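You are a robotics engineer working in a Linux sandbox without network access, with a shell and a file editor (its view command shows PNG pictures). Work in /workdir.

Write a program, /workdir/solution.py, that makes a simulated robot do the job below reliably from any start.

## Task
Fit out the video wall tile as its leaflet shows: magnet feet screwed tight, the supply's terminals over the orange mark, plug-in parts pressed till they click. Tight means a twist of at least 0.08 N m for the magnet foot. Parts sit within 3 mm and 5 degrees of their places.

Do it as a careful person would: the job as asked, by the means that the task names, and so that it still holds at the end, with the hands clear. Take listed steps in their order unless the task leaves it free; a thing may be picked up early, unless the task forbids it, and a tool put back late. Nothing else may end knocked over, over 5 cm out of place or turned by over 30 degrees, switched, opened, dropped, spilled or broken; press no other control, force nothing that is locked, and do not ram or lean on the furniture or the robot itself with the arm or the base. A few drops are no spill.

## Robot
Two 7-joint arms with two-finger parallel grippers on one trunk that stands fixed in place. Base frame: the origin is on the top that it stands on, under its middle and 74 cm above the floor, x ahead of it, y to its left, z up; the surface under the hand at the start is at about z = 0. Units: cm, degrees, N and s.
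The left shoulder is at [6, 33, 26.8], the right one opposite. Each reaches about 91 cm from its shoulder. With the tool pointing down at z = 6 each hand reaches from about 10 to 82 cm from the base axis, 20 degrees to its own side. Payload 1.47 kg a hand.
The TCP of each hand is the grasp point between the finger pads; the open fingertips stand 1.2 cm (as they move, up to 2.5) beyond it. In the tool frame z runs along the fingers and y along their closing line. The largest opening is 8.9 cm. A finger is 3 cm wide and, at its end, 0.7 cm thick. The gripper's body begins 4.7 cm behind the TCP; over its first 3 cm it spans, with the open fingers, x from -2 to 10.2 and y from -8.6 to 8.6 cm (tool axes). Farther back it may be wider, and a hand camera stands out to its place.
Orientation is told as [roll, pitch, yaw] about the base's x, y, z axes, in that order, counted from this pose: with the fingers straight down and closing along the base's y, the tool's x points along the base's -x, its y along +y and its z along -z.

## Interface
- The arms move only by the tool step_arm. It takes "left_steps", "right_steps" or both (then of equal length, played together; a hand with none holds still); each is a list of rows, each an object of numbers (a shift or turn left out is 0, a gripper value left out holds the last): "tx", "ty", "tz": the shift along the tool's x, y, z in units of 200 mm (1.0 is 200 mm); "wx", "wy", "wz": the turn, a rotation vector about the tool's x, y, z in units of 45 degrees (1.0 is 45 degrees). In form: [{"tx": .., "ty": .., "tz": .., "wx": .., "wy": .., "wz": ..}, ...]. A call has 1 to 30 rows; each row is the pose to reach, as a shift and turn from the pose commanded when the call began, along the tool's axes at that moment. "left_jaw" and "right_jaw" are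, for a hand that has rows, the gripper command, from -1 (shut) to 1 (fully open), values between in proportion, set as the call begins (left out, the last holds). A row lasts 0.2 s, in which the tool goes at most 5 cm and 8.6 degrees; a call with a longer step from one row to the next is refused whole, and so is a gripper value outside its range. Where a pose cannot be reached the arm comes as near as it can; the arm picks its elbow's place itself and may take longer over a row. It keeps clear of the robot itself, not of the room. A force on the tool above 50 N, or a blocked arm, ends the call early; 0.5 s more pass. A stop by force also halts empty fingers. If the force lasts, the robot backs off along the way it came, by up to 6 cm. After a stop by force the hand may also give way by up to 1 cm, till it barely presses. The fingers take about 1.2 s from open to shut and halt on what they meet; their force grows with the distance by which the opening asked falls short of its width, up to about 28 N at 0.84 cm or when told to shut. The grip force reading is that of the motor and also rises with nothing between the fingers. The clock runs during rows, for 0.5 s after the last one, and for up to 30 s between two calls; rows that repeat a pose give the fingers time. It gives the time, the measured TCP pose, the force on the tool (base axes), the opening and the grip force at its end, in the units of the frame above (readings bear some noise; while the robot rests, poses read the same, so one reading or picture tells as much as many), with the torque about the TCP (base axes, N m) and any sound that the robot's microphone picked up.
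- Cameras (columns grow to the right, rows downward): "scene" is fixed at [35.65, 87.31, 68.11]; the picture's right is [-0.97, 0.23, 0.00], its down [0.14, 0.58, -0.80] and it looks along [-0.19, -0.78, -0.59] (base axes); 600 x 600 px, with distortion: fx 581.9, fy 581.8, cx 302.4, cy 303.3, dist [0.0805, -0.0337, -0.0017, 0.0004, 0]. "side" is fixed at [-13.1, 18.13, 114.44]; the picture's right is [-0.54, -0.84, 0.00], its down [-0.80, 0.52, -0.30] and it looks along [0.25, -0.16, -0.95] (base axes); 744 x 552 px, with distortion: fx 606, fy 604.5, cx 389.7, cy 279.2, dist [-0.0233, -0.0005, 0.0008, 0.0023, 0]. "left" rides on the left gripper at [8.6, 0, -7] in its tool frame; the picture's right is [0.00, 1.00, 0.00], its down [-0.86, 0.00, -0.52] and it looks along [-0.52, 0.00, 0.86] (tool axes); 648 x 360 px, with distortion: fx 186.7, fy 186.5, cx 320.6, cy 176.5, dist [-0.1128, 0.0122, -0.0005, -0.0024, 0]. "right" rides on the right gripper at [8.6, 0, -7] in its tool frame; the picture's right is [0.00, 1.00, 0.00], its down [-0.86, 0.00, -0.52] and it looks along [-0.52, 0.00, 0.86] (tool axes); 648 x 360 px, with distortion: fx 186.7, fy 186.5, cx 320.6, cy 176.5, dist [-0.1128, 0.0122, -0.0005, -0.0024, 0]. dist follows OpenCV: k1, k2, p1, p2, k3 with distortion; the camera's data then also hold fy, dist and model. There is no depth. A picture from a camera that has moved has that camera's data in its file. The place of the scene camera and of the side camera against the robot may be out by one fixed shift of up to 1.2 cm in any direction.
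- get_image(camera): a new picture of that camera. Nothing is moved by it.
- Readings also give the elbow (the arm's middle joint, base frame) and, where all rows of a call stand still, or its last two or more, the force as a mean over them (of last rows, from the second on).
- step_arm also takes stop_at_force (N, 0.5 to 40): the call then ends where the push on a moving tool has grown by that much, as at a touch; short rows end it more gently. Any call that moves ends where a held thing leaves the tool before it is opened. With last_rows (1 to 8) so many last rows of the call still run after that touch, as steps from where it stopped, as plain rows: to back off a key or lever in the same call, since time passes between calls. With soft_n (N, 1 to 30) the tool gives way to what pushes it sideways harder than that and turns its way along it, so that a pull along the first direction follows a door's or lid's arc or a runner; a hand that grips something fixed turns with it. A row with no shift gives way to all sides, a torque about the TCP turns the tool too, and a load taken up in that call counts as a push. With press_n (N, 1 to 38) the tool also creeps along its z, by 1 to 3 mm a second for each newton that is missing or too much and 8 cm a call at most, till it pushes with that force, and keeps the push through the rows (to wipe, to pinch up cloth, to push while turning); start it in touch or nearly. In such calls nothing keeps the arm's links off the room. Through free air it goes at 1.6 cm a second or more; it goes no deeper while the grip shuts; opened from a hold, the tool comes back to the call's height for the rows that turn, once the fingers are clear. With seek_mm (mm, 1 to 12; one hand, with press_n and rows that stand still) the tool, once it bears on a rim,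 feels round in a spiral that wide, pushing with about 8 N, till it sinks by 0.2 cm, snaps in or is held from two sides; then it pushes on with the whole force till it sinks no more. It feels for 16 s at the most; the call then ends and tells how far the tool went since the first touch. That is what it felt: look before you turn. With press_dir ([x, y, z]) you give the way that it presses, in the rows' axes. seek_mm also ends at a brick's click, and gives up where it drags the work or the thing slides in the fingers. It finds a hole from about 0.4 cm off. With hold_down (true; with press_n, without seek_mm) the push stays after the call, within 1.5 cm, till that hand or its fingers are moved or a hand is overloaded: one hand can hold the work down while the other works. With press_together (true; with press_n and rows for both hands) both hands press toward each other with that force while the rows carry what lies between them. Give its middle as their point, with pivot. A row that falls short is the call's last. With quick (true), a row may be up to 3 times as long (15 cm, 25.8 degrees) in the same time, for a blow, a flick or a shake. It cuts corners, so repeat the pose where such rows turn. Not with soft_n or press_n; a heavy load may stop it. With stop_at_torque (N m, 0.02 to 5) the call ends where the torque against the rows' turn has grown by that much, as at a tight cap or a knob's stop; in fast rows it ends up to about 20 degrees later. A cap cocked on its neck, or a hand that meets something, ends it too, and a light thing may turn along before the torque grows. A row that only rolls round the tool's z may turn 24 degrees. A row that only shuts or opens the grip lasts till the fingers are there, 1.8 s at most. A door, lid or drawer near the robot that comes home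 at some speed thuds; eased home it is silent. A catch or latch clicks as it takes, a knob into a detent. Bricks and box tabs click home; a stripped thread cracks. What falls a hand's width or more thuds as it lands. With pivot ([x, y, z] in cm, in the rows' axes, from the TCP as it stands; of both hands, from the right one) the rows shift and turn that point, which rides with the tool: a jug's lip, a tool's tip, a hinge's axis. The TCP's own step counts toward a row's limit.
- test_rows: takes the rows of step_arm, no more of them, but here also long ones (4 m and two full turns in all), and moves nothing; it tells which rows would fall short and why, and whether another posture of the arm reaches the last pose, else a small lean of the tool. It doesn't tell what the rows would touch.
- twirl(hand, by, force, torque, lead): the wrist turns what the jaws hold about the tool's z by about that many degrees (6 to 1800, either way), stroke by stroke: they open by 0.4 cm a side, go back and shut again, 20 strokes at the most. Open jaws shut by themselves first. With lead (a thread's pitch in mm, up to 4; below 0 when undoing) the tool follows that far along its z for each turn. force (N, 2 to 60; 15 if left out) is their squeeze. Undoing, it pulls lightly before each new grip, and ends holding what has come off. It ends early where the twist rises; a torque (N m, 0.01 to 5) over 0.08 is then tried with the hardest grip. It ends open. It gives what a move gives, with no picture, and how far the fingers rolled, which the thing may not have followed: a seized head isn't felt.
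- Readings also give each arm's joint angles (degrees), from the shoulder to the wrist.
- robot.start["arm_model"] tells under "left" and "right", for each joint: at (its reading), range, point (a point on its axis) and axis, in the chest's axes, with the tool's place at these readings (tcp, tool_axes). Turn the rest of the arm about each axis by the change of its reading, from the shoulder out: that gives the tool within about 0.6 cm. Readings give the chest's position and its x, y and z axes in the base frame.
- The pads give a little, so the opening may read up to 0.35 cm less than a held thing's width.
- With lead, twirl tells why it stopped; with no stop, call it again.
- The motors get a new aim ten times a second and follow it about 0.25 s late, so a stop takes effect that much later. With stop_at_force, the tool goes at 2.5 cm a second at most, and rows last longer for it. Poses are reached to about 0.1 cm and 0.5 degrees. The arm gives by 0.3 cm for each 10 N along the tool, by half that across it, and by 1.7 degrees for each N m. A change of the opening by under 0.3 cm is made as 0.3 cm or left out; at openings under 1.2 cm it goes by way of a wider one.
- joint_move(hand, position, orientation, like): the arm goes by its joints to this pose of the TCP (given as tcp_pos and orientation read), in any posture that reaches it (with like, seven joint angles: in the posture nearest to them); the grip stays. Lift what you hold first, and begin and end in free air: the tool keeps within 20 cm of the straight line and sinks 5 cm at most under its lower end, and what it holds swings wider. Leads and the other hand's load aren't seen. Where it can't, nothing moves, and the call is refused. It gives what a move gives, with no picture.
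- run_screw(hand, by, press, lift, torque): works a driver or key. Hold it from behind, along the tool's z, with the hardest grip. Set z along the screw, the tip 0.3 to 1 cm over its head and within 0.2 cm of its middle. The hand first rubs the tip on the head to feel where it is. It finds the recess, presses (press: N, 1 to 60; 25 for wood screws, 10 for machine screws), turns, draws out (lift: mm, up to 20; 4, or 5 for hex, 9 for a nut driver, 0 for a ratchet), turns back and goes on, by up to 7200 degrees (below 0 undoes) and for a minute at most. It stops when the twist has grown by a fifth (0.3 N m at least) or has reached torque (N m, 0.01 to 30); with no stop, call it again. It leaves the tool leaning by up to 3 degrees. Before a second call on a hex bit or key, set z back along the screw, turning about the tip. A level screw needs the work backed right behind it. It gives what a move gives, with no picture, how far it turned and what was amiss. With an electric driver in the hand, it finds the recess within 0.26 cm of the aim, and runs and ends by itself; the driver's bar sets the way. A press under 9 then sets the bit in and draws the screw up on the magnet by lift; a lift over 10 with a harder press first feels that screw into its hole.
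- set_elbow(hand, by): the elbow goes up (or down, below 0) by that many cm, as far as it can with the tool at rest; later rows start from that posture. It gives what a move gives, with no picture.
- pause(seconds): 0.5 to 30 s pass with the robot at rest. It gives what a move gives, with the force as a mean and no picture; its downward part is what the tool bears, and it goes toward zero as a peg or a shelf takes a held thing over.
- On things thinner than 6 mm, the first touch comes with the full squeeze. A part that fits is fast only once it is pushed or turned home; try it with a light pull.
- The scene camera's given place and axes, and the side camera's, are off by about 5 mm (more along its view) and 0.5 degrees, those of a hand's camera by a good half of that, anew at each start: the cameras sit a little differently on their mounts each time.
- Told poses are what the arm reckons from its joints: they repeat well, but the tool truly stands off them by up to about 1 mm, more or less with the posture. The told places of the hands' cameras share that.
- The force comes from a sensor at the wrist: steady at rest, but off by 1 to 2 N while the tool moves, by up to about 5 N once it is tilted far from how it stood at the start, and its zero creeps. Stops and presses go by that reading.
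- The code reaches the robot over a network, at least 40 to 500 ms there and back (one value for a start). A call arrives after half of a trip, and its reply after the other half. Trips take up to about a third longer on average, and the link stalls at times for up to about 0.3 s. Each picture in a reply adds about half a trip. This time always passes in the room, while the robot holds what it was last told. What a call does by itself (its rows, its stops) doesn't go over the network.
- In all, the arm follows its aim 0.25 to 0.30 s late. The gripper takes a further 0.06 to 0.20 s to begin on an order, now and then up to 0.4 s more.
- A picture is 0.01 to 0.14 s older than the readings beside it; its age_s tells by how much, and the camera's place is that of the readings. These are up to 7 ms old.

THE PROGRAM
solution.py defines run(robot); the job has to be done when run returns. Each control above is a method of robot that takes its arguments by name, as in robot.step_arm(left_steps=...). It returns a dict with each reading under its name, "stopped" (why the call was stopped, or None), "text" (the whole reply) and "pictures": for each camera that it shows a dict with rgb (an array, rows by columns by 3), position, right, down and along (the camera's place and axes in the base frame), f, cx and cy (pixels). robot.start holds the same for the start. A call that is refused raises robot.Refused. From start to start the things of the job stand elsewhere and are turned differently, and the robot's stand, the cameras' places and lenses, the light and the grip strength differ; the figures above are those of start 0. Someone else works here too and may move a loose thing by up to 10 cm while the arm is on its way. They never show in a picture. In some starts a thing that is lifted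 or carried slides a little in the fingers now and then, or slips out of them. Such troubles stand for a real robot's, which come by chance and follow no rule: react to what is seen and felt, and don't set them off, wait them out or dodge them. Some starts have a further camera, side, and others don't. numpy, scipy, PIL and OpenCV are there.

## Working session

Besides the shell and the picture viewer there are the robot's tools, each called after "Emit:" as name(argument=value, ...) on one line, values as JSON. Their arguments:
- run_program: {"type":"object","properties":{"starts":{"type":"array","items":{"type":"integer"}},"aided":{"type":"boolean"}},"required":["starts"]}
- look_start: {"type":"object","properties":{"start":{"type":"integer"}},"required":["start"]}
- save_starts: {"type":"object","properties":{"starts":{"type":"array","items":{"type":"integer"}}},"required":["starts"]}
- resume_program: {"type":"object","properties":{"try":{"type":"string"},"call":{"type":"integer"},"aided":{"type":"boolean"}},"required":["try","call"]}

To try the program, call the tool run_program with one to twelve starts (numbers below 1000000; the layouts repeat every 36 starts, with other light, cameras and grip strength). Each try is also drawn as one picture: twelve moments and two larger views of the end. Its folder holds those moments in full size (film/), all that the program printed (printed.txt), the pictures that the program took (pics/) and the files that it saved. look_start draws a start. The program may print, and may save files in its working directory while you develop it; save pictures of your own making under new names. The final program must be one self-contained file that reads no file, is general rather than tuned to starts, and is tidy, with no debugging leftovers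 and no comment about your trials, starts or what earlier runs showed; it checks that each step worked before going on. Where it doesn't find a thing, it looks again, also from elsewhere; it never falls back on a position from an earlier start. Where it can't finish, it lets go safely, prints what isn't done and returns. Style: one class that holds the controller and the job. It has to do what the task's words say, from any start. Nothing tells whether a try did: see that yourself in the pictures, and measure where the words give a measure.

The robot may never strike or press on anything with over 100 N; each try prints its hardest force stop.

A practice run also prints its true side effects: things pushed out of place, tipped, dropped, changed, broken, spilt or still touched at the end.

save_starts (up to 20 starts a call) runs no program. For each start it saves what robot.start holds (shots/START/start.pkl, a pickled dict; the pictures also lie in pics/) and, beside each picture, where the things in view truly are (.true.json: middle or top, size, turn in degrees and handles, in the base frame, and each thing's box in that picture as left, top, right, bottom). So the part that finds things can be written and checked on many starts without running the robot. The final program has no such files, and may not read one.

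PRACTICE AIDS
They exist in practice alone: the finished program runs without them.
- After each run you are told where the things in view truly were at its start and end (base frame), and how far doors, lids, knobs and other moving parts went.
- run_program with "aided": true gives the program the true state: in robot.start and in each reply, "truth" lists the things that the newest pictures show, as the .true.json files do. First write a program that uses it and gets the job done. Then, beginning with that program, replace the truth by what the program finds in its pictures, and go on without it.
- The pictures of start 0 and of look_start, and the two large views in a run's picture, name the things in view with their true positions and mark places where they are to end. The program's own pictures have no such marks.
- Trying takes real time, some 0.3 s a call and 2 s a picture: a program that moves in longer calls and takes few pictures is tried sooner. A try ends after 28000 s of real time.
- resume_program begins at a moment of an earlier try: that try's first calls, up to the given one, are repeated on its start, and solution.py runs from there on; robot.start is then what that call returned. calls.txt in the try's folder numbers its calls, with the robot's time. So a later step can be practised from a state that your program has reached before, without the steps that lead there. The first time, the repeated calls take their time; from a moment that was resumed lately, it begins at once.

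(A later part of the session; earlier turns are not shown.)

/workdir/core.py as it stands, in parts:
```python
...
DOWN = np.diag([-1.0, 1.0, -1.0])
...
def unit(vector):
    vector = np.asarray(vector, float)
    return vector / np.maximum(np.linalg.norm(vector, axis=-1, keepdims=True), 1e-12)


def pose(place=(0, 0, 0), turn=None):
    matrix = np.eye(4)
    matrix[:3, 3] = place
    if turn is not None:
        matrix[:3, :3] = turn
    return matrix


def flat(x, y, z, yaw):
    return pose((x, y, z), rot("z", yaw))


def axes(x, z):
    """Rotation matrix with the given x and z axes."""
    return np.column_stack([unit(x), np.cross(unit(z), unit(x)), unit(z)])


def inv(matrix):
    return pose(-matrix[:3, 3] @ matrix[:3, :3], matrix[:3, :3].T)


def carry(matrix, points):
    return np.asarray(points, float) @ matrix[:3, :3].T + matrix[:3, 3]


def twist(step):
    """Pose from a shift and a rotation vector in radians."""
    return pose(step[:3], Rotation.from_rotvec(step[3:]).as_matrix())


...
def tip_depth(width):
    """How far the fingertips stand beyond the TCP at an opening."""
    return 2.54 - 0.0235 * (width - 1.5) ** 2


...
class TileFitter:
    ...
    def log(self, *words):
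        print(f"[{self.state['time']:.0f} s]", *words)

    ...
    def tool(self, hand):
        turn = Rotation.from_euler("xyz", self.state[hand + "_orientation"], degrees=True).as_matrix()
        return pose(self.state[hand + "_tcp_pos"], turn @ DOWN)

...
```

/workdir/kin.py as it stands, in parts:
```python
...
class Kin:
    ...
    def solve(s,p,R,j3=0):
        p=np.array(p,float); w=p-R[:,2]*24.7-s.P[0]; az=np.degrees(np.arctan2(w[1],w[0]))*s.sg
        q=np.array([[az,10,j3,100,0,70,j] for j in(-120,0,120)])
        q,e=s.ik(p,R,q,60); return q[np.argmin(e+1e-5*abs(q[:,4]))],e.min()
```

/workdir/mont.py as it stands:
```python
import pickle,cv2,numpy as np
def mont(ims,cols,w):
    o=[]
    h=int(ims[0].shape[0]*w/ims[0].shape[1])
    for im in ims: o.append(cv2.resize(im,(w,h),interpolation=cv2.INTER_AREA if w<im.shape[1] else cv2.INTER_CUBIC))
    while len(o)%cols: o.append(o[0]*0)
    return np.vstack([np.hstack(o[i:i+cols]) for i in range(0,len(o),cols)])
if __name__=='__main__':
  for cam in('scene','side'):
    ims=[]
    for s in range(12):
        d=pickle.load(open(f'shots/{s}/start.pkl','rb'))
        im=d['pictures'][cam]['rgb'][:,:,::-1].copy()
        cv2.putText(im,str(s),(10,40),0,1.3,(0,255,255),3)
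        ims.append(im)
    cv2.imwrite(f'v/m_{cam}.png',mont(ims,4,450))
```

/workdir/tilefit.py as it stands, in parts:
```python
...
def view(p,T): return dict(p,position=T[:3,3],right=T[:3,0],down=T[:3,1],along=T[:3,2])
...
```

```bash
cd /workdir && cat > src/b_vision.py <<'E'


# ---------------------------------------------------------------------- shapes and how they look

def tone(rgb):
    """Two hue values that shade hardly changes, and brightness."""
    red, green, blue = np.moveaxis(np.asarray(rgb, np.float32), -1, 0)
    total = red + green + blue + 30
    return np.stack([3 * (red - green) / total, 1.5 * (red + green - 2 * blue) / total, 0.5 * np.log(total / 400)], -1)


PALETTE = dict(table=(100, 150, 148), white=(200, 198, 190), silver=(165, 165, 162), grey=(105, 105, 108),
               steel=(85, 105, 103), dark=(68, 68, 70), black=(35, 35, 36), red=(190, 62, 55), orange=(215, 125, 60),
               yellow=(210, 170, 55), gold=(160, 130, 50), blue=(55, 100, 185), green=(42, 85, 52))
TONES = {name: tone(rgb) for name, rgb in PALETTE.items()}


def prisms(colour, outline, low, high, taper, at):
    """Convex solids: an outline drawn up from low to high at each of some places."""
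    return [(colour, np.c_[outline + place, np.full(len(outline), low)],
             np.c_[outline * taper + place, np.full(len(outline), high)]) for place in np.reshape(at, (-1, 2))]


def slab(colour, half_x, half_y, low, high, at=(0, 0)):
    return prisms(colour, np.array([(1, 1), (-1, 1), (-1, -1), (1, -1)]) * (half_x, half_y), low, high, 1, at)


def drum(colour, radius, low, high, at=(0, 0), taper=1.0):
    angles = np.linspace(0, 2 * np.pi, 24 if radius > 0.5 else 12, endpoint=False)
    return prisms(colour, np.c_[np.cos(angles), np.sin(angles)] * radius * 1.005, low, high, taper, at)


def mirrored(x, y):
    return sorted({(x, y), (-x, y), (x, -y), (-x, -y)})


def both(x, y):
    return (x, y), (x, -y)


def shape(*groups, spacing=0.3):
    """Faces and edge samples of a thing made of convex solids. Solids without a colour only hide others."""
    solids = [solid for group in groups for solid in group]
    normals, offsets, starts, samples = [], [], [], []
    for index, (colour, lower, upper) in enumerate(solids):
        first, count = len(normals), len(lower)
        sides = unit(np.cross(np.roll(lower, -1, 0) - lower, upper - lower))
        normals += [*sides, (0, 0, -1), (0, 0, 1)]
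        offsets += [*(sides * lower).sum(1), -lower[0, 2], upper[0, 2]]
        starts.append(first)
        for side in range(count if colour else 0):
            for start, end, face in ((lower[side], lower[(side + 1) % count], count),
                                     (upper[side], upper[(side + 1) % count], count + 1),
                                     (lower[side], upper[side], (side - 1) % count)):
                pieces = int(np.ceil(np.linalg.norm(end - start) / spacing - 0.2))
                samples += [(*(start + (end - start) * (piece + 0.5) / pieces), *(end - start) / pieces,
                             index, first + side, first + face) for piece in range(pieces)]
    samples, corners = np.reshape(samples, (-1, 9)), np.vstack([np.vstack(solid[1:]) for solid in solids])
    return Record(normals=np.float32(normals), offsets=np.float32(offsets), starts=starts, corners=corners,
                  points=samples[:, :3], tangents=samples[:, 3:6], owners=samples[:, 6].astype(int),
                  faces=samples[:, 7:].astype(int), middle=(corners.min(0) + corners.max(0)) / 2,
                  tones=np.array([TONES.get(solid[0], (np.nan,) * 3) for solid in solids] + [(np.nan,) * 3]))


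def cast(body, eye, points):
    """The first solid on each ray from the eye through a point (or -1), and how far along it is met (point = 1)."""
    room = body.offsets - body.normals @ np.float32(eye)
    slope = np.float32(points - eye) @ body.normals.T
    slope[slope == 0] = 1e-9
    meets = room / slope
    enters = np.maximum.reduceat(np.where(slope < 0, meets, -np.inf), body.starts, axis=1)
    leaves = np.minimum.reduceat(np.where(slope > 0, meets, np.inf), body.starts, axis=1)
    enters[(enters > leaves) | (leaves < 0)] = np.inf
    depth = enters.min(axis=1)
    return np.where(np.isfinite(depth), enters.argmin(axis=1), -1), depth


def gripper_shape(width, colour=None):
    tip, inner = tip_depth(width), width / 2
    return shape(slab(colour, 1.55, 0.35, tip - 4, tip, both(0, inner + 0.35)),
                 slab(None, 1.55, 0.4, tip - 4.4, tip - 0.7, both(0, inner + 1)),
                 slab(None, 1.7, 3.2, -7, tip - 3.7, both(0, inner + 3.3)), slab(None, 2.7, 5.6, -14, -4.4))


# ---------------------------------------------------------------------- pictures

def project(view, points):
    """Pixels of base-frame points."""
    local = (points - view.camera[:3, 3]) @ view.camera[:3, :3]
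    x, y = np.moveaxis(local[..., :2] / np.maximum(local[..., 2:], 0.01), -1, 0).clip(-4, 4)
    k1, k2, p1, p2, k3 = view.lens
    square = x * x + y * y
    gain = 1 + square * (k1 + square * (k2 + square * k3))
    return np.stack([x * gain + 2 * p1 * x * y + p2 * (square + 2 * x * x),
                     y * gain + p1 * (square + 2 * y * y) + 2 * p2 * x * y], -1) * view.focal + view.centre


def sample(image, pixels):
    pixels = np.float32(pixels)
    return cv2.remap(image, pixels[..., 0], pixels[..., 1], cv2.INTER_LINEAR, borderMode=cv2.BORDER_REPLICATE)


def visible(view, points):
    """Which points lie in the picture with no part of the robot or the leaflet before them."""
    pixels = project(view, points)
    shown = ((pixels > 5) & (pixels < np.array(view.tones.shape[1::-1]) - 6)).all(-1)
    eye = view.camera[:3, 3]
    for body, place in view.screens:
        shown[shown] = cast(body, carry(inv(place), eye), carry(inv(place), points[shown]))[1] > 0.98
    sight, to_balls = np.float32(points[shown] - eye), np.float32(view.balls[:, :3] - eye)
    along = unit(sight).astype(np.float32) @ to_balls.T
    shown[shown] = ~(((to_balls ** 2).sum(1) - along ** 2 < view.balls[:, 3] ** 2) & (along > 0)
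                     & (along < np.linalg.norm(sight, axis=1)[:, None])).any(1)
    return shown


def find_edges(view, body, place, reach):
    """Looks for the body's outlines in a picture, up to reach pixels to either side of where they should be."""
    eye = carry(inv(place), view.camera[:3, 3])
    normals = body.normals[body.faces]
    facing = (normals * (body.points - eye)[:, None]).sum(-1) < 0
    kept = np.flatnonzero(facing[:, 0] != facing[:, 1])
    kept = kept[visible(view, carry(place, body.points[kept]))]
    points, tangents = body.points[kept], body.tangents[kept]
    outward = unit(np.cross(tangents, points - eye)) * np.linalg.norm(points - eye, axis=1)[:, None] / view.focal[0]
    outward *= np.sign((outward * normals[kept].sum(1)).sum(1))[:, None]
    inner, outer = cast(body, eye, points - outward)[0], cast(body, eye, points + outward)[0]
    clear = (inner == body.owners[kept]) & (body.tones[inner] != body.tones[outer]).any(1)
    clear &= (outer < 0) | np.isfinite(body.tones[outer, 0])
    if clear.sum() < 4:
        return None
    points, tangents, outward, inner, outer = (values[clear] for values in (points, tangents, outward, inner, outer))
    pixels = project(view, carry(place, points))
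    along = (project(view, carry(place, points + 0.1 * tangents)) - pixels) * 10
    across = unit(along[:, ::-1] * (1, -1))
    across *= np.sign((across * (project(view, carry(place, points + outward)) - pixels)).sum(1))[:, None]
    steps = np.arange(-reach - 1.25, reach + 1.3, 0.5)
    profile = np.mean([sample(view.tones, (pixels + shift * along)[:, None] + across[:, None] * steps[:, None])
                       for shift in (-0.33, 0, 0.33)], axis=0)
    behind = sample(view.tones, (pixels + across * (reach + 1.5))[:, None])[:, 0]
    contrast = body.tones[inner] - np.where(outer[:, None] < 0, behind, body.tones[outer])
    slope = ((profile[:, :-3] - profile[:, 3:]) * unit(contrast)[:, None]).sum(-1)
    steps = steps[:-3] + 0.75
    best = (slope * (1 - 0.3 * (steps / reach) ** 2))[:, 1:-1].argmax(1) + 1
    before, peak, after = (slope[np.arange(len(best)), best + shift] for shift in (-1, 0, 1))
    offset = steps[best] + np.clip(0.25 * (before - after) / np.minimum(before - 2 * peak + after, -1e-6), -0.5, 0.5)
    return Record(view=view, points=points, across=across, goal=(pixels * across).sum(1) + offset, offset=offset,
                  length=np.minimum(np.linalg.norm(along, axis=1), 5), owners=inner,
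                  trust=np.clip((peak - 0.02) / 0.08, 0, 1) * (np.maximum(before, after) < 1.1 * peak))


def align(body, place, views, freedom, turned=np.eye(3), reaches=(4, 3, 2, 1.5)):
    """Moves a body till its outlines lie on the pictures' edges.

    freedom says how far it may shift along and turn about the axes `turned`. Returns the pose and the
    share of the outline that was found.
    """
    frame = pose(carry(place, body.middle), turned)
    scale = np.r_[freedom[:3], np.radians(freedom[3:])]
    amount, support = np.zeros(6), 0.0

    def moved(by):
        return frame @ twist(by * scale) @ inv(frame) @ place

    def misses(by):
        now = moved(by)
        return np.concatenate([(project(edge.view, carry(now, edge.points)) * edge.across).sum(1) - edge.goal
                               for edge in edges])

    for reach in reaches:
        edges = [edge for edge in (find_edges(view, body, moved(amount), reach) for view in views) if edge]
        if not edges:
            return place, 0.0
        trust, length = (np.concatenate([getattr(edge, name) for edge in edges]) for name in ("trust", "length"))
        miss = misses(amount)
        jacobian = np.column_stack([(misses(amount + nudge) - miss) / 0.01 for nudge in 0.01 * np.eye(6)])
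        for spread in (0.6 * reach, 0.4 * reach, 0.3 * reach, 0.3 * reach):
            weighted = jacobian.T * trust * length / (1 + (miss / spread) ** 2)
            change = -np.linalg.solve(weighted @ jacobian + np.eye(6), weighted @ miss + amount)
            amount, miss = amount + change, miss + jacobian @ change
        support = float(np.average(trust * (np.abs(miss) < 1), weights=length))
    return moved(amount), support
E
cat > src/c_things.py <<'E'


# ---------------------------------------------------------------------- the things of the job

# The tile's frame lies on the table under its middle; x runs from the power sockets to the pins' sockets.
TILE = shape(
    slab("grey", 12.5, 12.5, 0.8, 2.4),
    slab("grey", 1, 1, 2.4, 3.4, mirrored(10.1, 10.1)), drum("black", 0.25, 3.4, 3.41, mirrored(10.1, 10.1)),
    slab("yellow", 0.92, 0.92, 2.4, 3.4, both(10.6, 5.2)), drum("black", 0.32, 3.4, 3.41, both(10.6, 5.2)),
    slab("grey", 1, 1, 2.4, 3.4, both(7, 4.4)), slab("black", 0.53, 0.53, 3.4, 3.41, both(7, 4.4)),
    slab("white", 2.11, 5.22, 2.4, 3, (1.4, 0)), slab("black", 1.64, 0.22, 3, 3.01, both(1.4, 4)),
    slab("grey", 1.8, 0.9, 2.4, 3.4, both(0, 10.1)), slab("grey", 2.45, 0.2, 2.4, 3.6, both(1.4, 5.8)),
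    slab("grey", 2.6, 0.15, 2.4, 3.4, both(-5.2, 7.25)), slab("orange", 1.9, 0.61, 2.4, 2.41, (-5.2, -6.1)),
    slab("grey", 0.15, 1.85, 2.4, 3.4, both(-2.8, 5.35) + both(-7.6, 5.35)),
    slab("blue", 1.5, 1.5, 2.4, 3.4, (-10.2, 4.6)), slab("white", 1.5, 1.5, 2.4, 3.4, (-10.2, -4.6)),
    drum("dark", 0.93, 3.4, 3.41, both(-10.2, 4.6)),
    slab("grey", 0.2, 12.5, 2.4, 3, mirrored(12.3, 0)), slab("grey", 12.5, 0.2, 2.4, 3, mirrored(0, 12.3)),
    slab(None, 13.3, 13.3, 0, 0.8), slab(None, 0.45, 1.9, 0, 2.8, mirrored(13.05, 10.4)),
    slab(None, 1.9, 0.45, 0, 2.8, mirrored(10.4, 13.05)), spacing=0.4)
E
cat > vt.py <<'E'
"""dev helpers for vision tests"""
import pickle,sys,glob,time,os
os.system('cd /workdir && python3 -c "import glob;open(\'core.py\',\'w\').write(\'\'.join(open(f).read() for f in sorted(glob.glob(\'src/*.py\'))))"')
from core import *
import core
from mont import mont
np.set_printoptions(precision=2,suppress=True,linewidth=170)
NOM=pose((8.65,0,-7.1),axes((0,1,0),(-.5175,0,.8557)))
def toolof(rd,h): return pose(rd[h+'_tcp_pos'],Rotation.from_euler('xyz',rd[h+'_orientation'],degrees=True).as_matrix()@DOWN)
def mkview(p,mount=NOM,gain=1.,rd=None,h=None):
    rd=rd or p['rd']; h=h or p['cam']; T=toolof(rd,h)
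    rgb=cv2.GaussianBlur(np.float32(p['rgb']),(0,0),.5)*np.float32(gain)
    return Record(rgb=p['rgb'],tones=tone(rgb),camera=T@mount,tool=T,hand=h,width=rd[h+'_width'],focal=np.array([p['f'],p['fy']]),centre=np.array([p['cx'],p['cy']]),lens=p['dist'],screens=[(gripper_shape(rd[h+'_width']),T)],balls=np.zeros((0,4)))
def overlay(view,body,place,n=400,reach=2,half=None,edges=True):
    uv=project(view,carry(place,body.corners)); c=(uv.min(0)+uv.max(0))/2; half=half or (uv.max(0)-uv.min(0)).max()/2+6
    k=n/(2*half); M=np.array([[-k,0,n/2+k*c[0]],[0,-k,n/2+k*c[1]]])
    im=cv2.warpAffine(view.rgb[:,:,::-1],M,(n,n),flags=cv2.INTER_CUBIC); im=((im/255)**.75*290).clip(0,255).astype(np.uint8)
    e=find_edges(view,body,place,reach) if edges else None
    if e:
        px=project(view,carry(place,e.points)); q=px+e.across*e.offset[:,None]
        for a,b,t in zip(px@M[:,:2].T+M[:,2],q@M[:,:2].T+M[:,2],e.trust):
            cv2.circle(im,tuple(np.int32(a*16)),20,(255,0,255),-1,cv2.LINE_AA,4)
            if t>.3: cv2.line(im,tuple(np.int32(a*16)),tuple(np.int32(b*16)),(0,255,0),1,cv2.LINE_AA,4)
    return im
def load(r): return pickle.load(open(glob.glob(f'/workdir/runs/{r}*/pics.pkl')[0],'rb'))
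def label(im,t): cv2.putText(im,str(t),(3,14),0,.45,(0,255,255),1,cv2.LINE_AA); return im
def vec(T): return np.r_[T[:3,3],Rotation.from_matrix(T[:3,:3]).as_rotvec(degrees=True)]
E
cat > t1.py <<'E'
from vt import *
P=load('009')+load('004')[13:]+load('005')[:4]
C=pickle.load(open('v/tileviews.pkl','rb'))
M=[inv(toolof(p['rd'],'right'))@pose(c['position'],np.c_[c['right'],c['down'],c['along']]) for p,c in zip(P,C)]
mount=NOM@twist(np.mean([np.r_[vec(inv(NOM)@m)[:3],np.radians(vec(inv(NOM)@m)[3:])] for m in M],0))
print(vec(inv(NOM)@mount),mount[:3,3])
ims=[]
for i,p in enumerate(P):
    v=mkview(p,mount,1.1); t=time.time()
    T,sup=align(TILE,flat(31.5,-4,0,0),[v],(.3,.3,0,0,0,1),reaches=(3,2,1.5))
    g=gripper_shape(v.width,'black'); v2=Record(**{**vars(v),'screens':[]})
    G,s2=align(g,v.tool,[v2],(.3,.3,.3,.01,.01,.3),v.tool[:3,:3])
    print(i,vec(T)[[0,1,5]],round(sup,2),round(time.time()-t,2),vec(inv(v.tool)@G),round(s2,2))
    if i in(0,17): ims+=[overlay(v,TILE,T,900),overlay(v2,g,v.tool,900,half=110)]
cv2.imwrite('v/a.png',mont(ims,2,800))
E
python3 t1.py
```

```text
[-0.12 -0.01  0.2  -0.23 -0.12  0.19] [ 8.55 -0.12 -6.92]
0 [31.52 -3.99 -0.19] 0.55 0.09 [ 0.25 -0.01 -0.35 -0.    0.    0.06] 0.69
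1 [31.59 -3.95  0.09] 0.58 0.09 [ 0.26  0.01 -0.37  0.    0.    0.03] 0.64
2 [31.51 -3.99 -0.16] 0.74 0.07 [ 0.26 -0.01 -0.39 -0.    0.   -0.01] 0.7
3 [31.46 -3.99  0.08] 0.58 0.07 [ 0.29 -0.01 -0.37  0.    0.   -0.11] 0.71
4 [31.51 -4.08 -0.1 ] 0.52 0.1 [ 0.26  0.   -0.39 -0.    0.   -0.04] 0.72
5 [31.47 -3.99 -0.06] 0.57 0.07 [ 0.1   0.02 -0.39  0.   -0.   -0.67] 0.58
6 [31.52 -4.02  0.12] 0.71 0.07 [ 0.26 -0.   -0.38  0.    0.   -0.12] 0.66
7 [31.47 -4.05  0.1 ] 0.58 0.09 [ 0.23  0.01 -0.38 -0.   -0.    0.08] 0.65
8 [31.49 -3.98 -0.29] 0.68 0.06 [ 0.26 -0.   -0.38 -0.    0.    0.07] 0.72
9 [31.41 -4.02  0.46] 0.58 0.07 [ 0.28 -0.01 -0.36  0.    0.   -0.09] 0.72
10 [31.5  -4.03  0.06] 0.53 0.1 [ 0.15 -0.   -0.37 -0.   -0.    0.33] 0.64
11 [31.38 -4.06  0.18] 0.58 0.09 [ 0.28  0.   -0.38  0.   -0.   -0.07] 0.68
12 [31.48 -3.98  0.22] 0.68 0.09 [ 0.24 -0.01 -0.35 -0.   -0.   -0.02] 0.72
13 [31.48 -3.94  0.06] 0.54 0.1 [ 0.05 -0.01 -0.38 -0.   -0.    0.44] 0.56
14 [31.45 -4.    0.15] 0.64 0.07 [ 0.27 -0.01 -0.39  0.    0.    0.  ] 0.69
15 [31.45 -3.96  0.24] 0.7 0.1 [ 0.25 -0.01 -0.36  0.   -0.   -0.01] 0.7
16 [31.41 -4.    0.15] 0.56 0.07 [ 0.26  0.   -0.33  0.    0.    0.08] 0.69
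17 [31.45 -3.97 -0.06] 0.51 0.07 [ 0.07  0.03 -0.34  0.    0.   -0.64] 0.47
18 [31.44 -4.06 -0.02] 0.5 0.07 [ 0.21  0.02 -0.42 -0.   -0.    0.32] 0.55
19 [31.41 -4.05  0.24] 0.58 0.07 [ 0.25 -0.02 -0.3   0.    0.   -0.2 ] 0.65
20 [31.69 -4.15  0.35] 0.55 0.07 [ 0.26 -0.01 -0.39  0.    0.   -0.17] 0.64
21 [31.73 -4.01 -0.36] 0.52 0.07 [ 0.26 -0.01 -0.37 -0.   -0.   -0.04] 0.77
22 [31.48 -4.12 -0.29] 0.48 0.08 [ 0.26  0.01 -0.37 -0.    0.    0.02] 0.73
23 [31.43 -4.02 -0.09] 0.49 0.08 [ 0.26  0.   -0.36  0.    0.    0.1 ] 0.74
```

View /workdir/v/a.png

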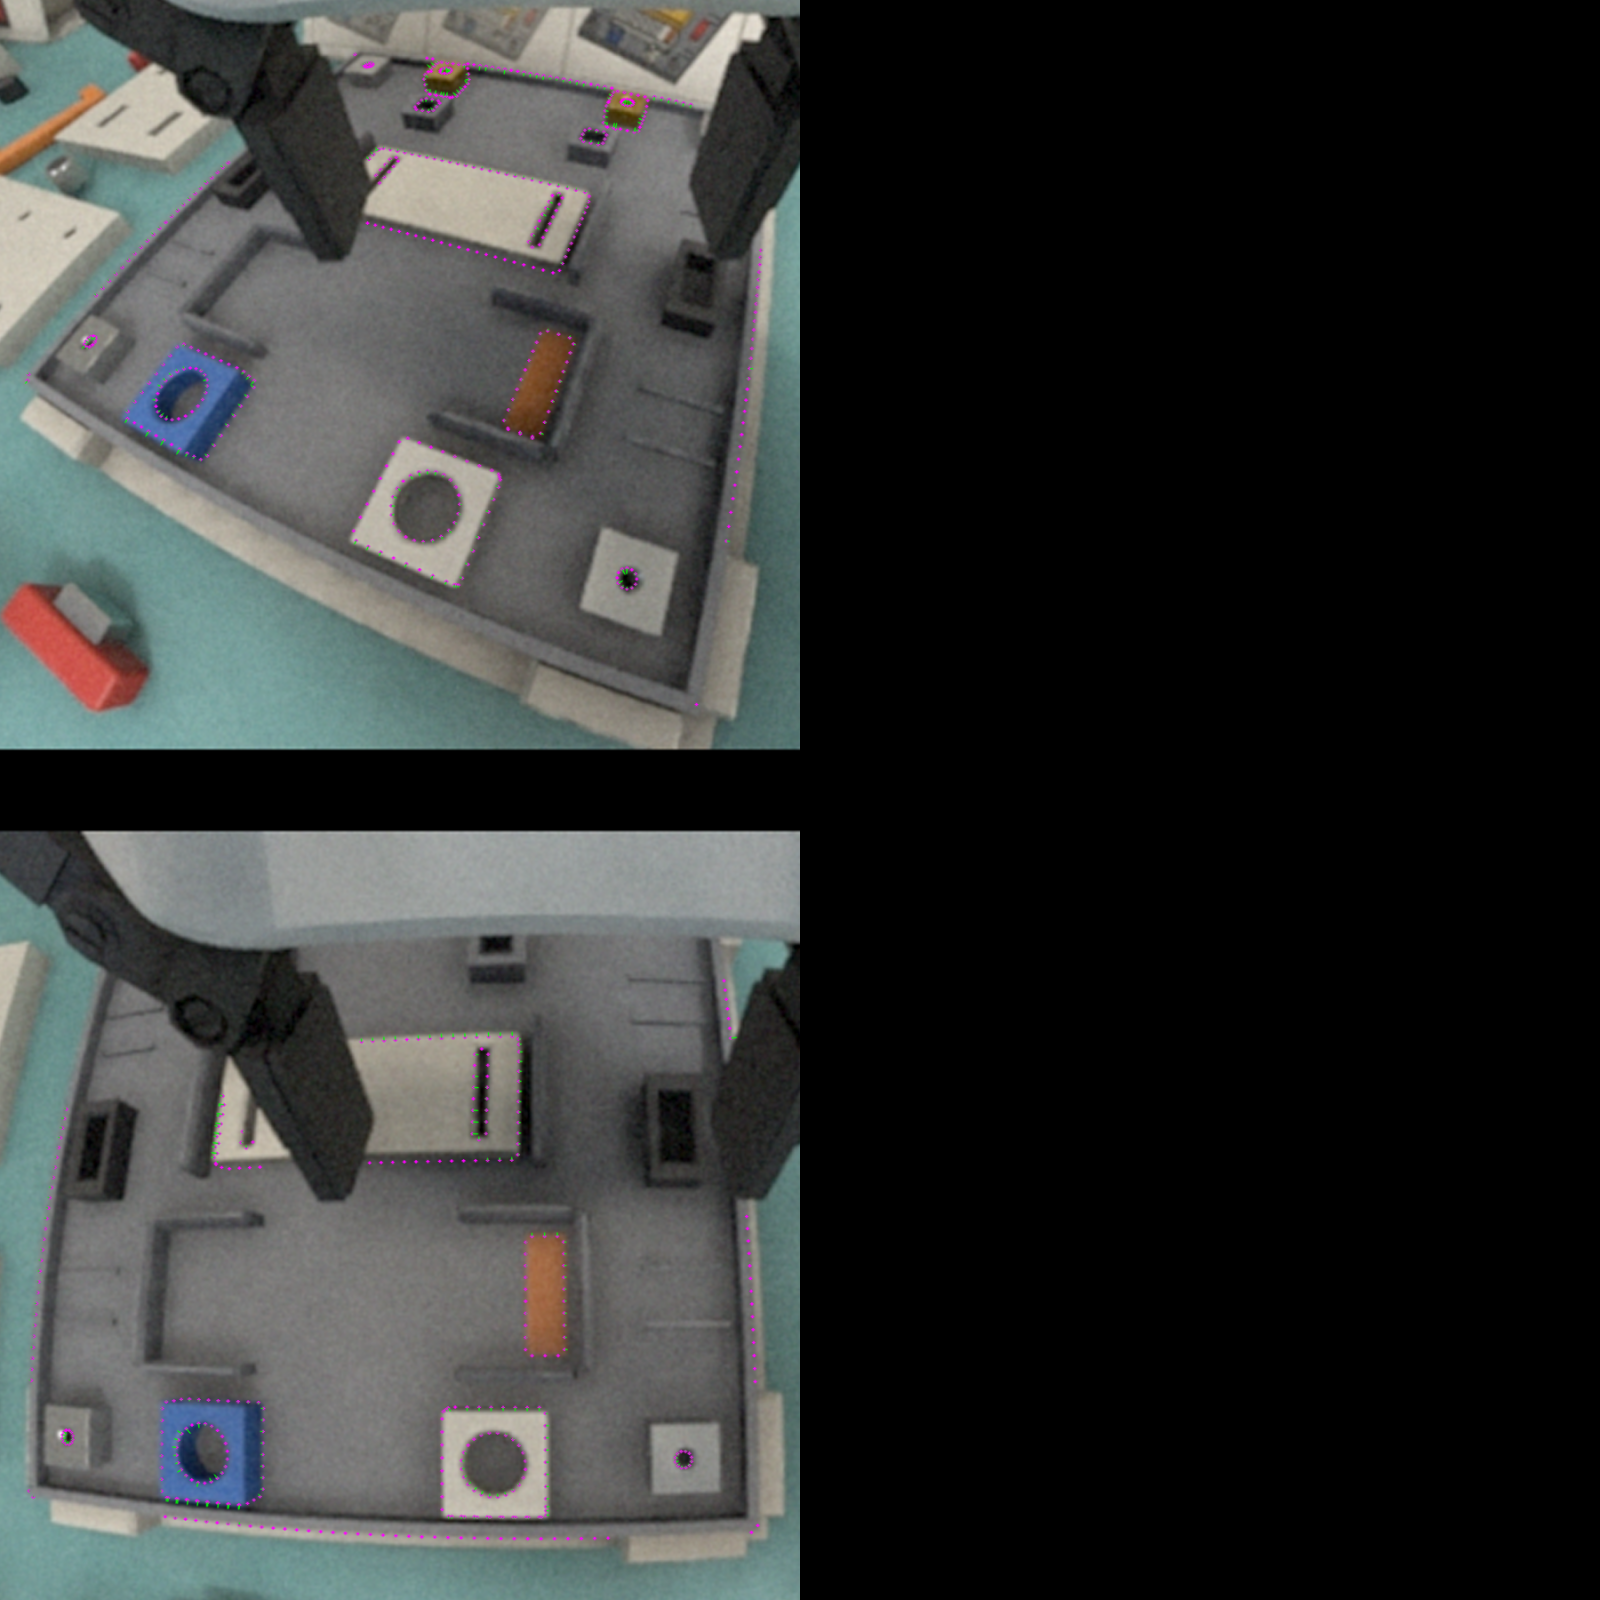

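```bash
cd /workdir && sed -i 's/def overlay(view,body,place,n=400,reach=2,half=None,edges=True):/def overlay(view,body,place,n=400,reach=2,half=None,edges=True,at=None):/; s/c=(uv.min(0)+uv.max(0))\/2;/c=(uv.min(0)+uv.max(0))\/2 if at is None else np.array(at);/' vt.py && cat > t1.py <<'E'
from vt import *
mount=NOM@twist(np.r_[-0.12,-0.01,0.2,np.radians([-0.23,-0.12,0.19])])
P=load('009');Q=load('010')
ims=[]
for p in [P[1],Q[15],Q[10],Q[21]]:
    v=mkview(p,mount,1.1);g=gripper_shape(v.width,'black'); v.screens=[]
    print(v.width)
    ims+=[overlay(v,g,v.tool,800,half=60,at=(320+v.width*4,235))]
cv2.imwrite('v/a.png',mont(ims,2,700))
E
python3 t1.py
```

```text
8.88
7.39
5.07
2.6
```

View /workdir/v/a.png

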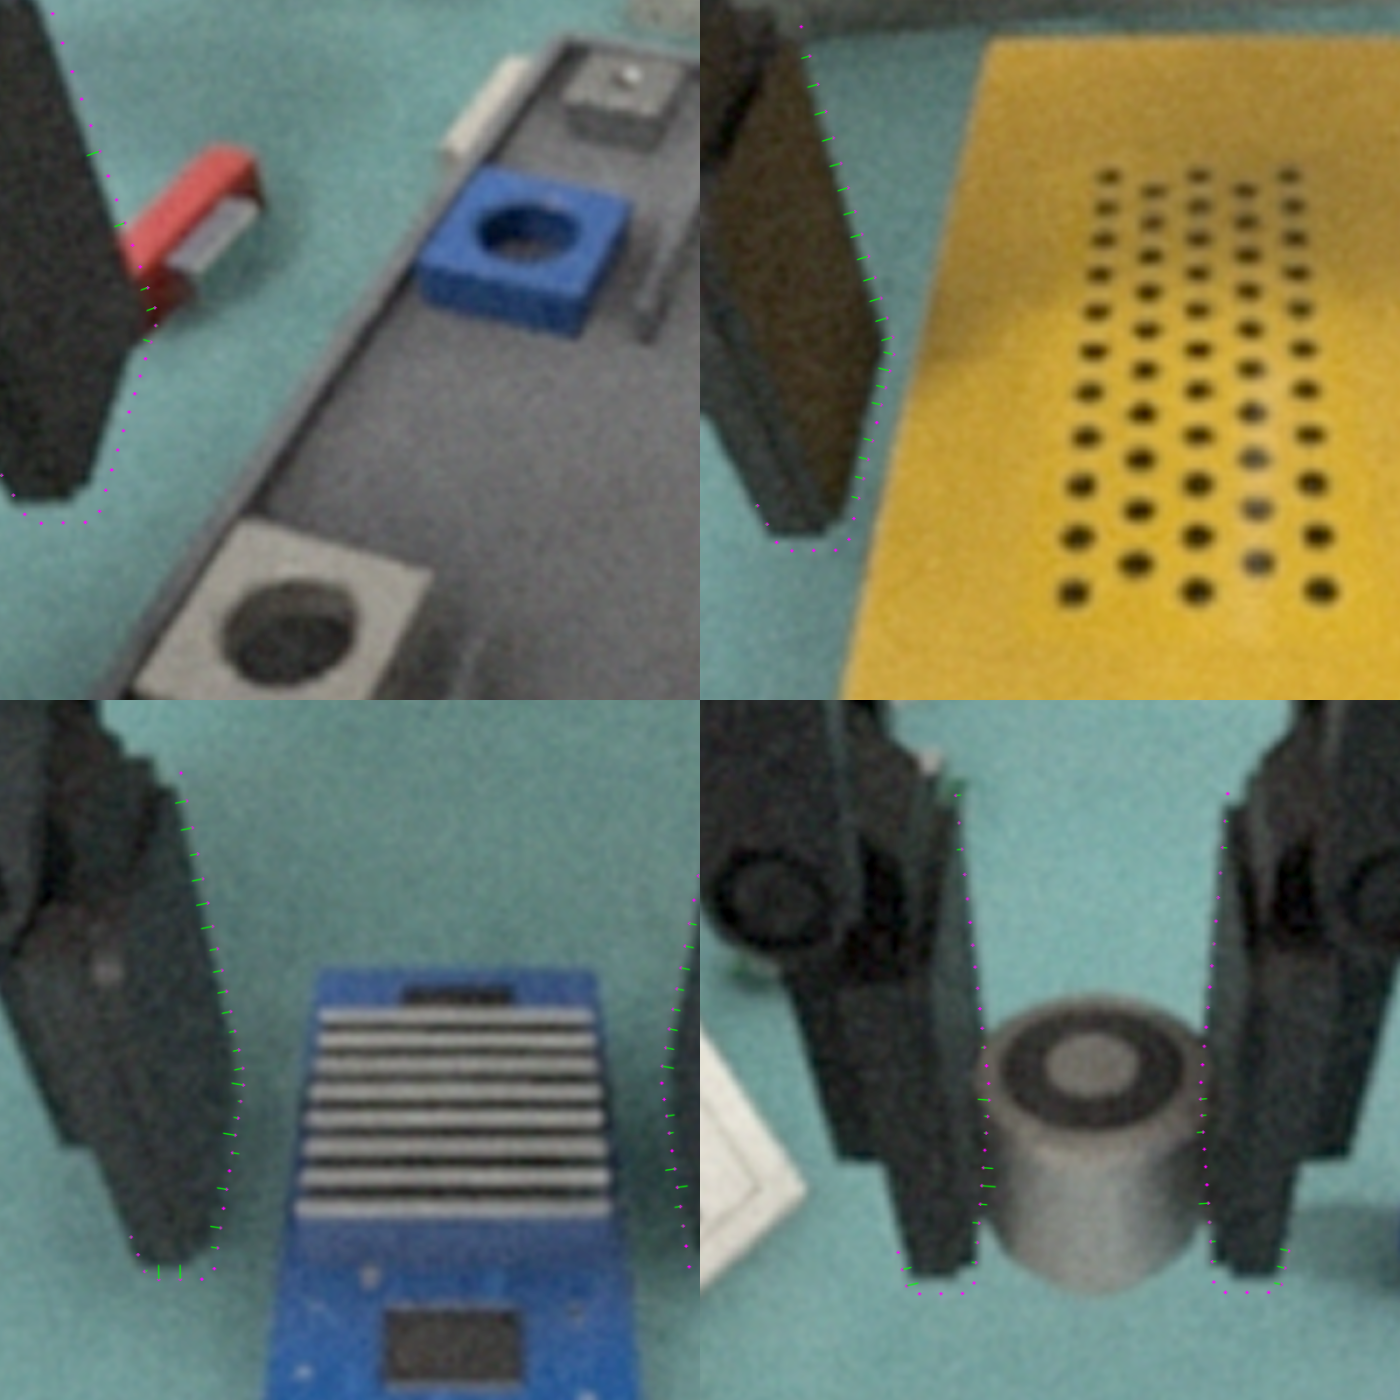

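```bash
cd /workdir && cat >> vt.py <<'E'
from scipy.optimize import least_squares
from scipy.spatial import cKDTree
def bundle(build,x0,sig,obs,reaches=(3,2,1.5,1.5),names=None):
    """build(x)->dict of bodies ; obs(x)->list of (bodykey, place, view). Gauss-Newton on x with prior sig"""
    x=np.array(x0,float); sig=np.array(sig,float)
    for reach in reaches:
        B=build(x); O=obs(x); E=[]
        for k,T,v in O:
            e=find_edges(v,B[k],T,reach)
            if e:
                key=np.c_[B[k].points,B[k].owners]; e.idx=cKDTree(key).query(np.c_[e.points,e.owners])[1]
            E.append(e)
        def res(x,B2=None):
            B2=B2 or build(x)
            if any(len(B2[k].points)!=len(B[k].points) for k in B): return None
            return np.concatenate([(project(v,carry(T,B2[k].points[e.idx]))*e.across).sum(1)-e.goal for (k,T,v),e in zip(obs(x),E) if e])
        r=res(x); J=[]
        for i in range(len(x)):
            for h in(1e-3,-1e-3):
                d=np.zeros(len(x));d[i]=h; r2=res(x+d)
                if r2 is not None: J.append((r2-r)/h); break
            else: J.append(0*r)
        J=np.array(J).T; w0=np.concatenate([e.trust*e.length for e in E if e])
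        for sp in(.6*reach,.4*reach,.3*reach,.3*reach,.3*reach):
            W=J.T*w0/(1+(r/sp)**2); d=-np.linalg.solve(W@J+np.diag(1/sig**2),W@r+(x-x0)/sig**2); x=x+d; r=r+J@d
    print('median res',np.median(abs(r[w0>0])).round(3),'support',np.average(abs(r)<1,weights=w0).round(2))
    return x
def revw(v,mount): return Record(**{**vars(v),'camera':v.tool@mount})
def tw(x): return twist(np.r_[x[:3],np.radians(x[3:6])])
E
cat > t1.py <<'E'
from vt import *
P=load('009')+load('004')[13:]+load('005')[:4]
V=[mkview(p,NOM,1.1) for p in P]
D=dict(bu=10.1,bv=10.1,br=.25,pu=10.6,pv=5.2,ph=.92,pr=.32,hu=7,hv=4.4,hh=.53,wu=1.4,wa=2.11,wb=5.22,wz=3,sa=1.64,sb=.22,sv=4,ou=-5.2,ov=-6.1,oa=1.9,ob=.61,oz=2.4,cu=-10.2,cv=4.6,ch=1.5,cr=.93,lu=0,lv=10.1,la=1.3,lb=.55)
def tile(x):
    d=Record(**dict(zip(D,x[9:])))
    return {0:shape(slab("grey", 12.2, 12.2, 0.8, 2.4),
    slab("grey", 1, 1, 2.4, 3.4, [(d.bu*a,d.bv*b) for a in(1,-1) for b in(1,-1)]), drum("black", d.br, 3.4, 3.41, [(d.bu*a,d.bv*b) for a in(1,-1) for b in(1,-1)]),
    slab("yellow", d.ph, d.ph, 2.4, 3.4, both(d.pu, d.pv)), drum("black", d.pr, 3.4, 3.41, both(d.pu, d.pv)),
    slab("grey", 1, 1, 2.4, 3.4, both(7, 4.4)), slab("black", d.hh, d.hh, 3.4, 3.41, both(d.hu, d.hv)),
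    slab("white", d.wa, d.wb, d.wz-.01, d.wz, (d.wu, 0)), slab("black", d.sa, d.sb, d.wz, d.wz+.01, both(d.wu, d.sv)),
    slab("grey", 1.8, 0.9, 2.4, 3.4, both(0, 10.1)),slab("black", d.la, d.lb, 3.4, 3.41, both(d.lu, d.lv)), slab("grey", 2.45, 0.2, 2.4, 3.6, both(1.4, 5.8)),
    slab("grey", 2.6, 0.15, 2.4, 3.4, both(-5.2, 7.25)), slab("orange", d.oa, d.ob, d.oz, d.oz+.01, (d.ou, d.ov)),
    slab("grey", 0.15, 1.85, 2.4, 3.4, both(-2.8, 5.35) + both(-7.6, 5.35)),
    slab("blue", d.ch, d.ch, 2.4, 3.4, (d.cu, d.cv)), slab("white", d.ch, d.ch, 3.39, 3.4, (d.cu, -d.cv)),
    drum("dark", d.cr, 3.4, 3.41, (d.cu, -d.cv)),
    slab(None, 0.2, 12.5, 0.8, 3, mirrored(12.3, 0)), slab(None, 12.5, 0.2, 0.8, 3, mirrored(0, 12.3)),spacing=.4)}
x0=np.r_[-.12,0,.2,-.2,-.1,.2,31.5,-4,0,list(D.values())]
x=bundle(tile,x0,[.3]*3+[.5]*3+[.2,.2,.5]+[.1]*len(D),lambda x:[(0,flat(x[6],x[7],0,x[8]),revw(v,NOM@tw(x))) for v in V])
print(x[:9]); print({k:round(float(a),2) for k,a in zip(D,x[9:])})
mount=NOM@tw(x); B=tile(x)[0]
R=np.array([vec(align(B,flat(31.5,-4,0,0),[revw(v,mount)],(.3,.3,0,0,0,1),reaches=(3,2,1.5))[0])[[0,1,5]] for v in V]); print(R.std(0),R.mean(0))
# fingers
m=np.mean([p['rgb'] for p in P+load('005')[4:14]+load('004')[:13]],0)
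v=mkview(dict(P[0],rgb=m.astype(np.uint8)),mount,1.1); v.screens=[]
F=dict(hx=1.4,tip=1.1,inner=4.5,th=.7,ln=4.)
def fing(x):
    d=Record(**dict(zip(F,x)))
    return {0:shape(slab('black', d.hx, d.th/2, d.tip - d.ln, d.tip, both(0, d.inner + d.th/2)),slab(None, 1.55, 0.4, -3.2, .5, both(0, 5.5)),slab(None, 1.7, 3.2, -7, -2.5, both(0, 7.7)))}
x=bundle(fing,list(F.values()),[.3]*5,lambda x:[(0,v.tool,v)])
print(x)
cv2.imwrite('v/a.png',np.hstack([overlay(v,fing(x)[0],v.tool,700,half=55,at=(a,245)) for a in(400,240)]))
E
python3 t1.py
```

```text
median res 0.365 support 0.9
[-0.12  0.02  0.3  -0.08 -0.1   0.2  31.5  -3.99  0.05]
{'bu': 10.07, 'bv': 10.05, 'br': 0.18, 'pu': 10.66, 'pv': 5.25, 'ph': 0.87, 'pr': 0.26, 'hu': 6.96, 'hv': 4.37, 'hh': 0.49, 'wu': 1.39, 'wa': 2.13, 'wb': 5.26, 'wz': 3.0, 'sa': 1.59, 'sb': 0.18, 'sv': 3.99, 'ou': -5.22, 'ov': -6.11, 'oa': 1.93, 'ob': 0.63, 'oz': 2.44, 'cu': -10.21, 'cv': 4.61, 'ch': 1.53, 'cr': 0.89, 'lu': -0.03, 'lv': 10.15, 'la': 1.22, 'lb': 0.5}
[0.02 0.02 0.11] [31.51 -3.99  0.03]
median res 0.122 support 1.0
[1.44 1.05 4.48 0.73 4.  ]
```

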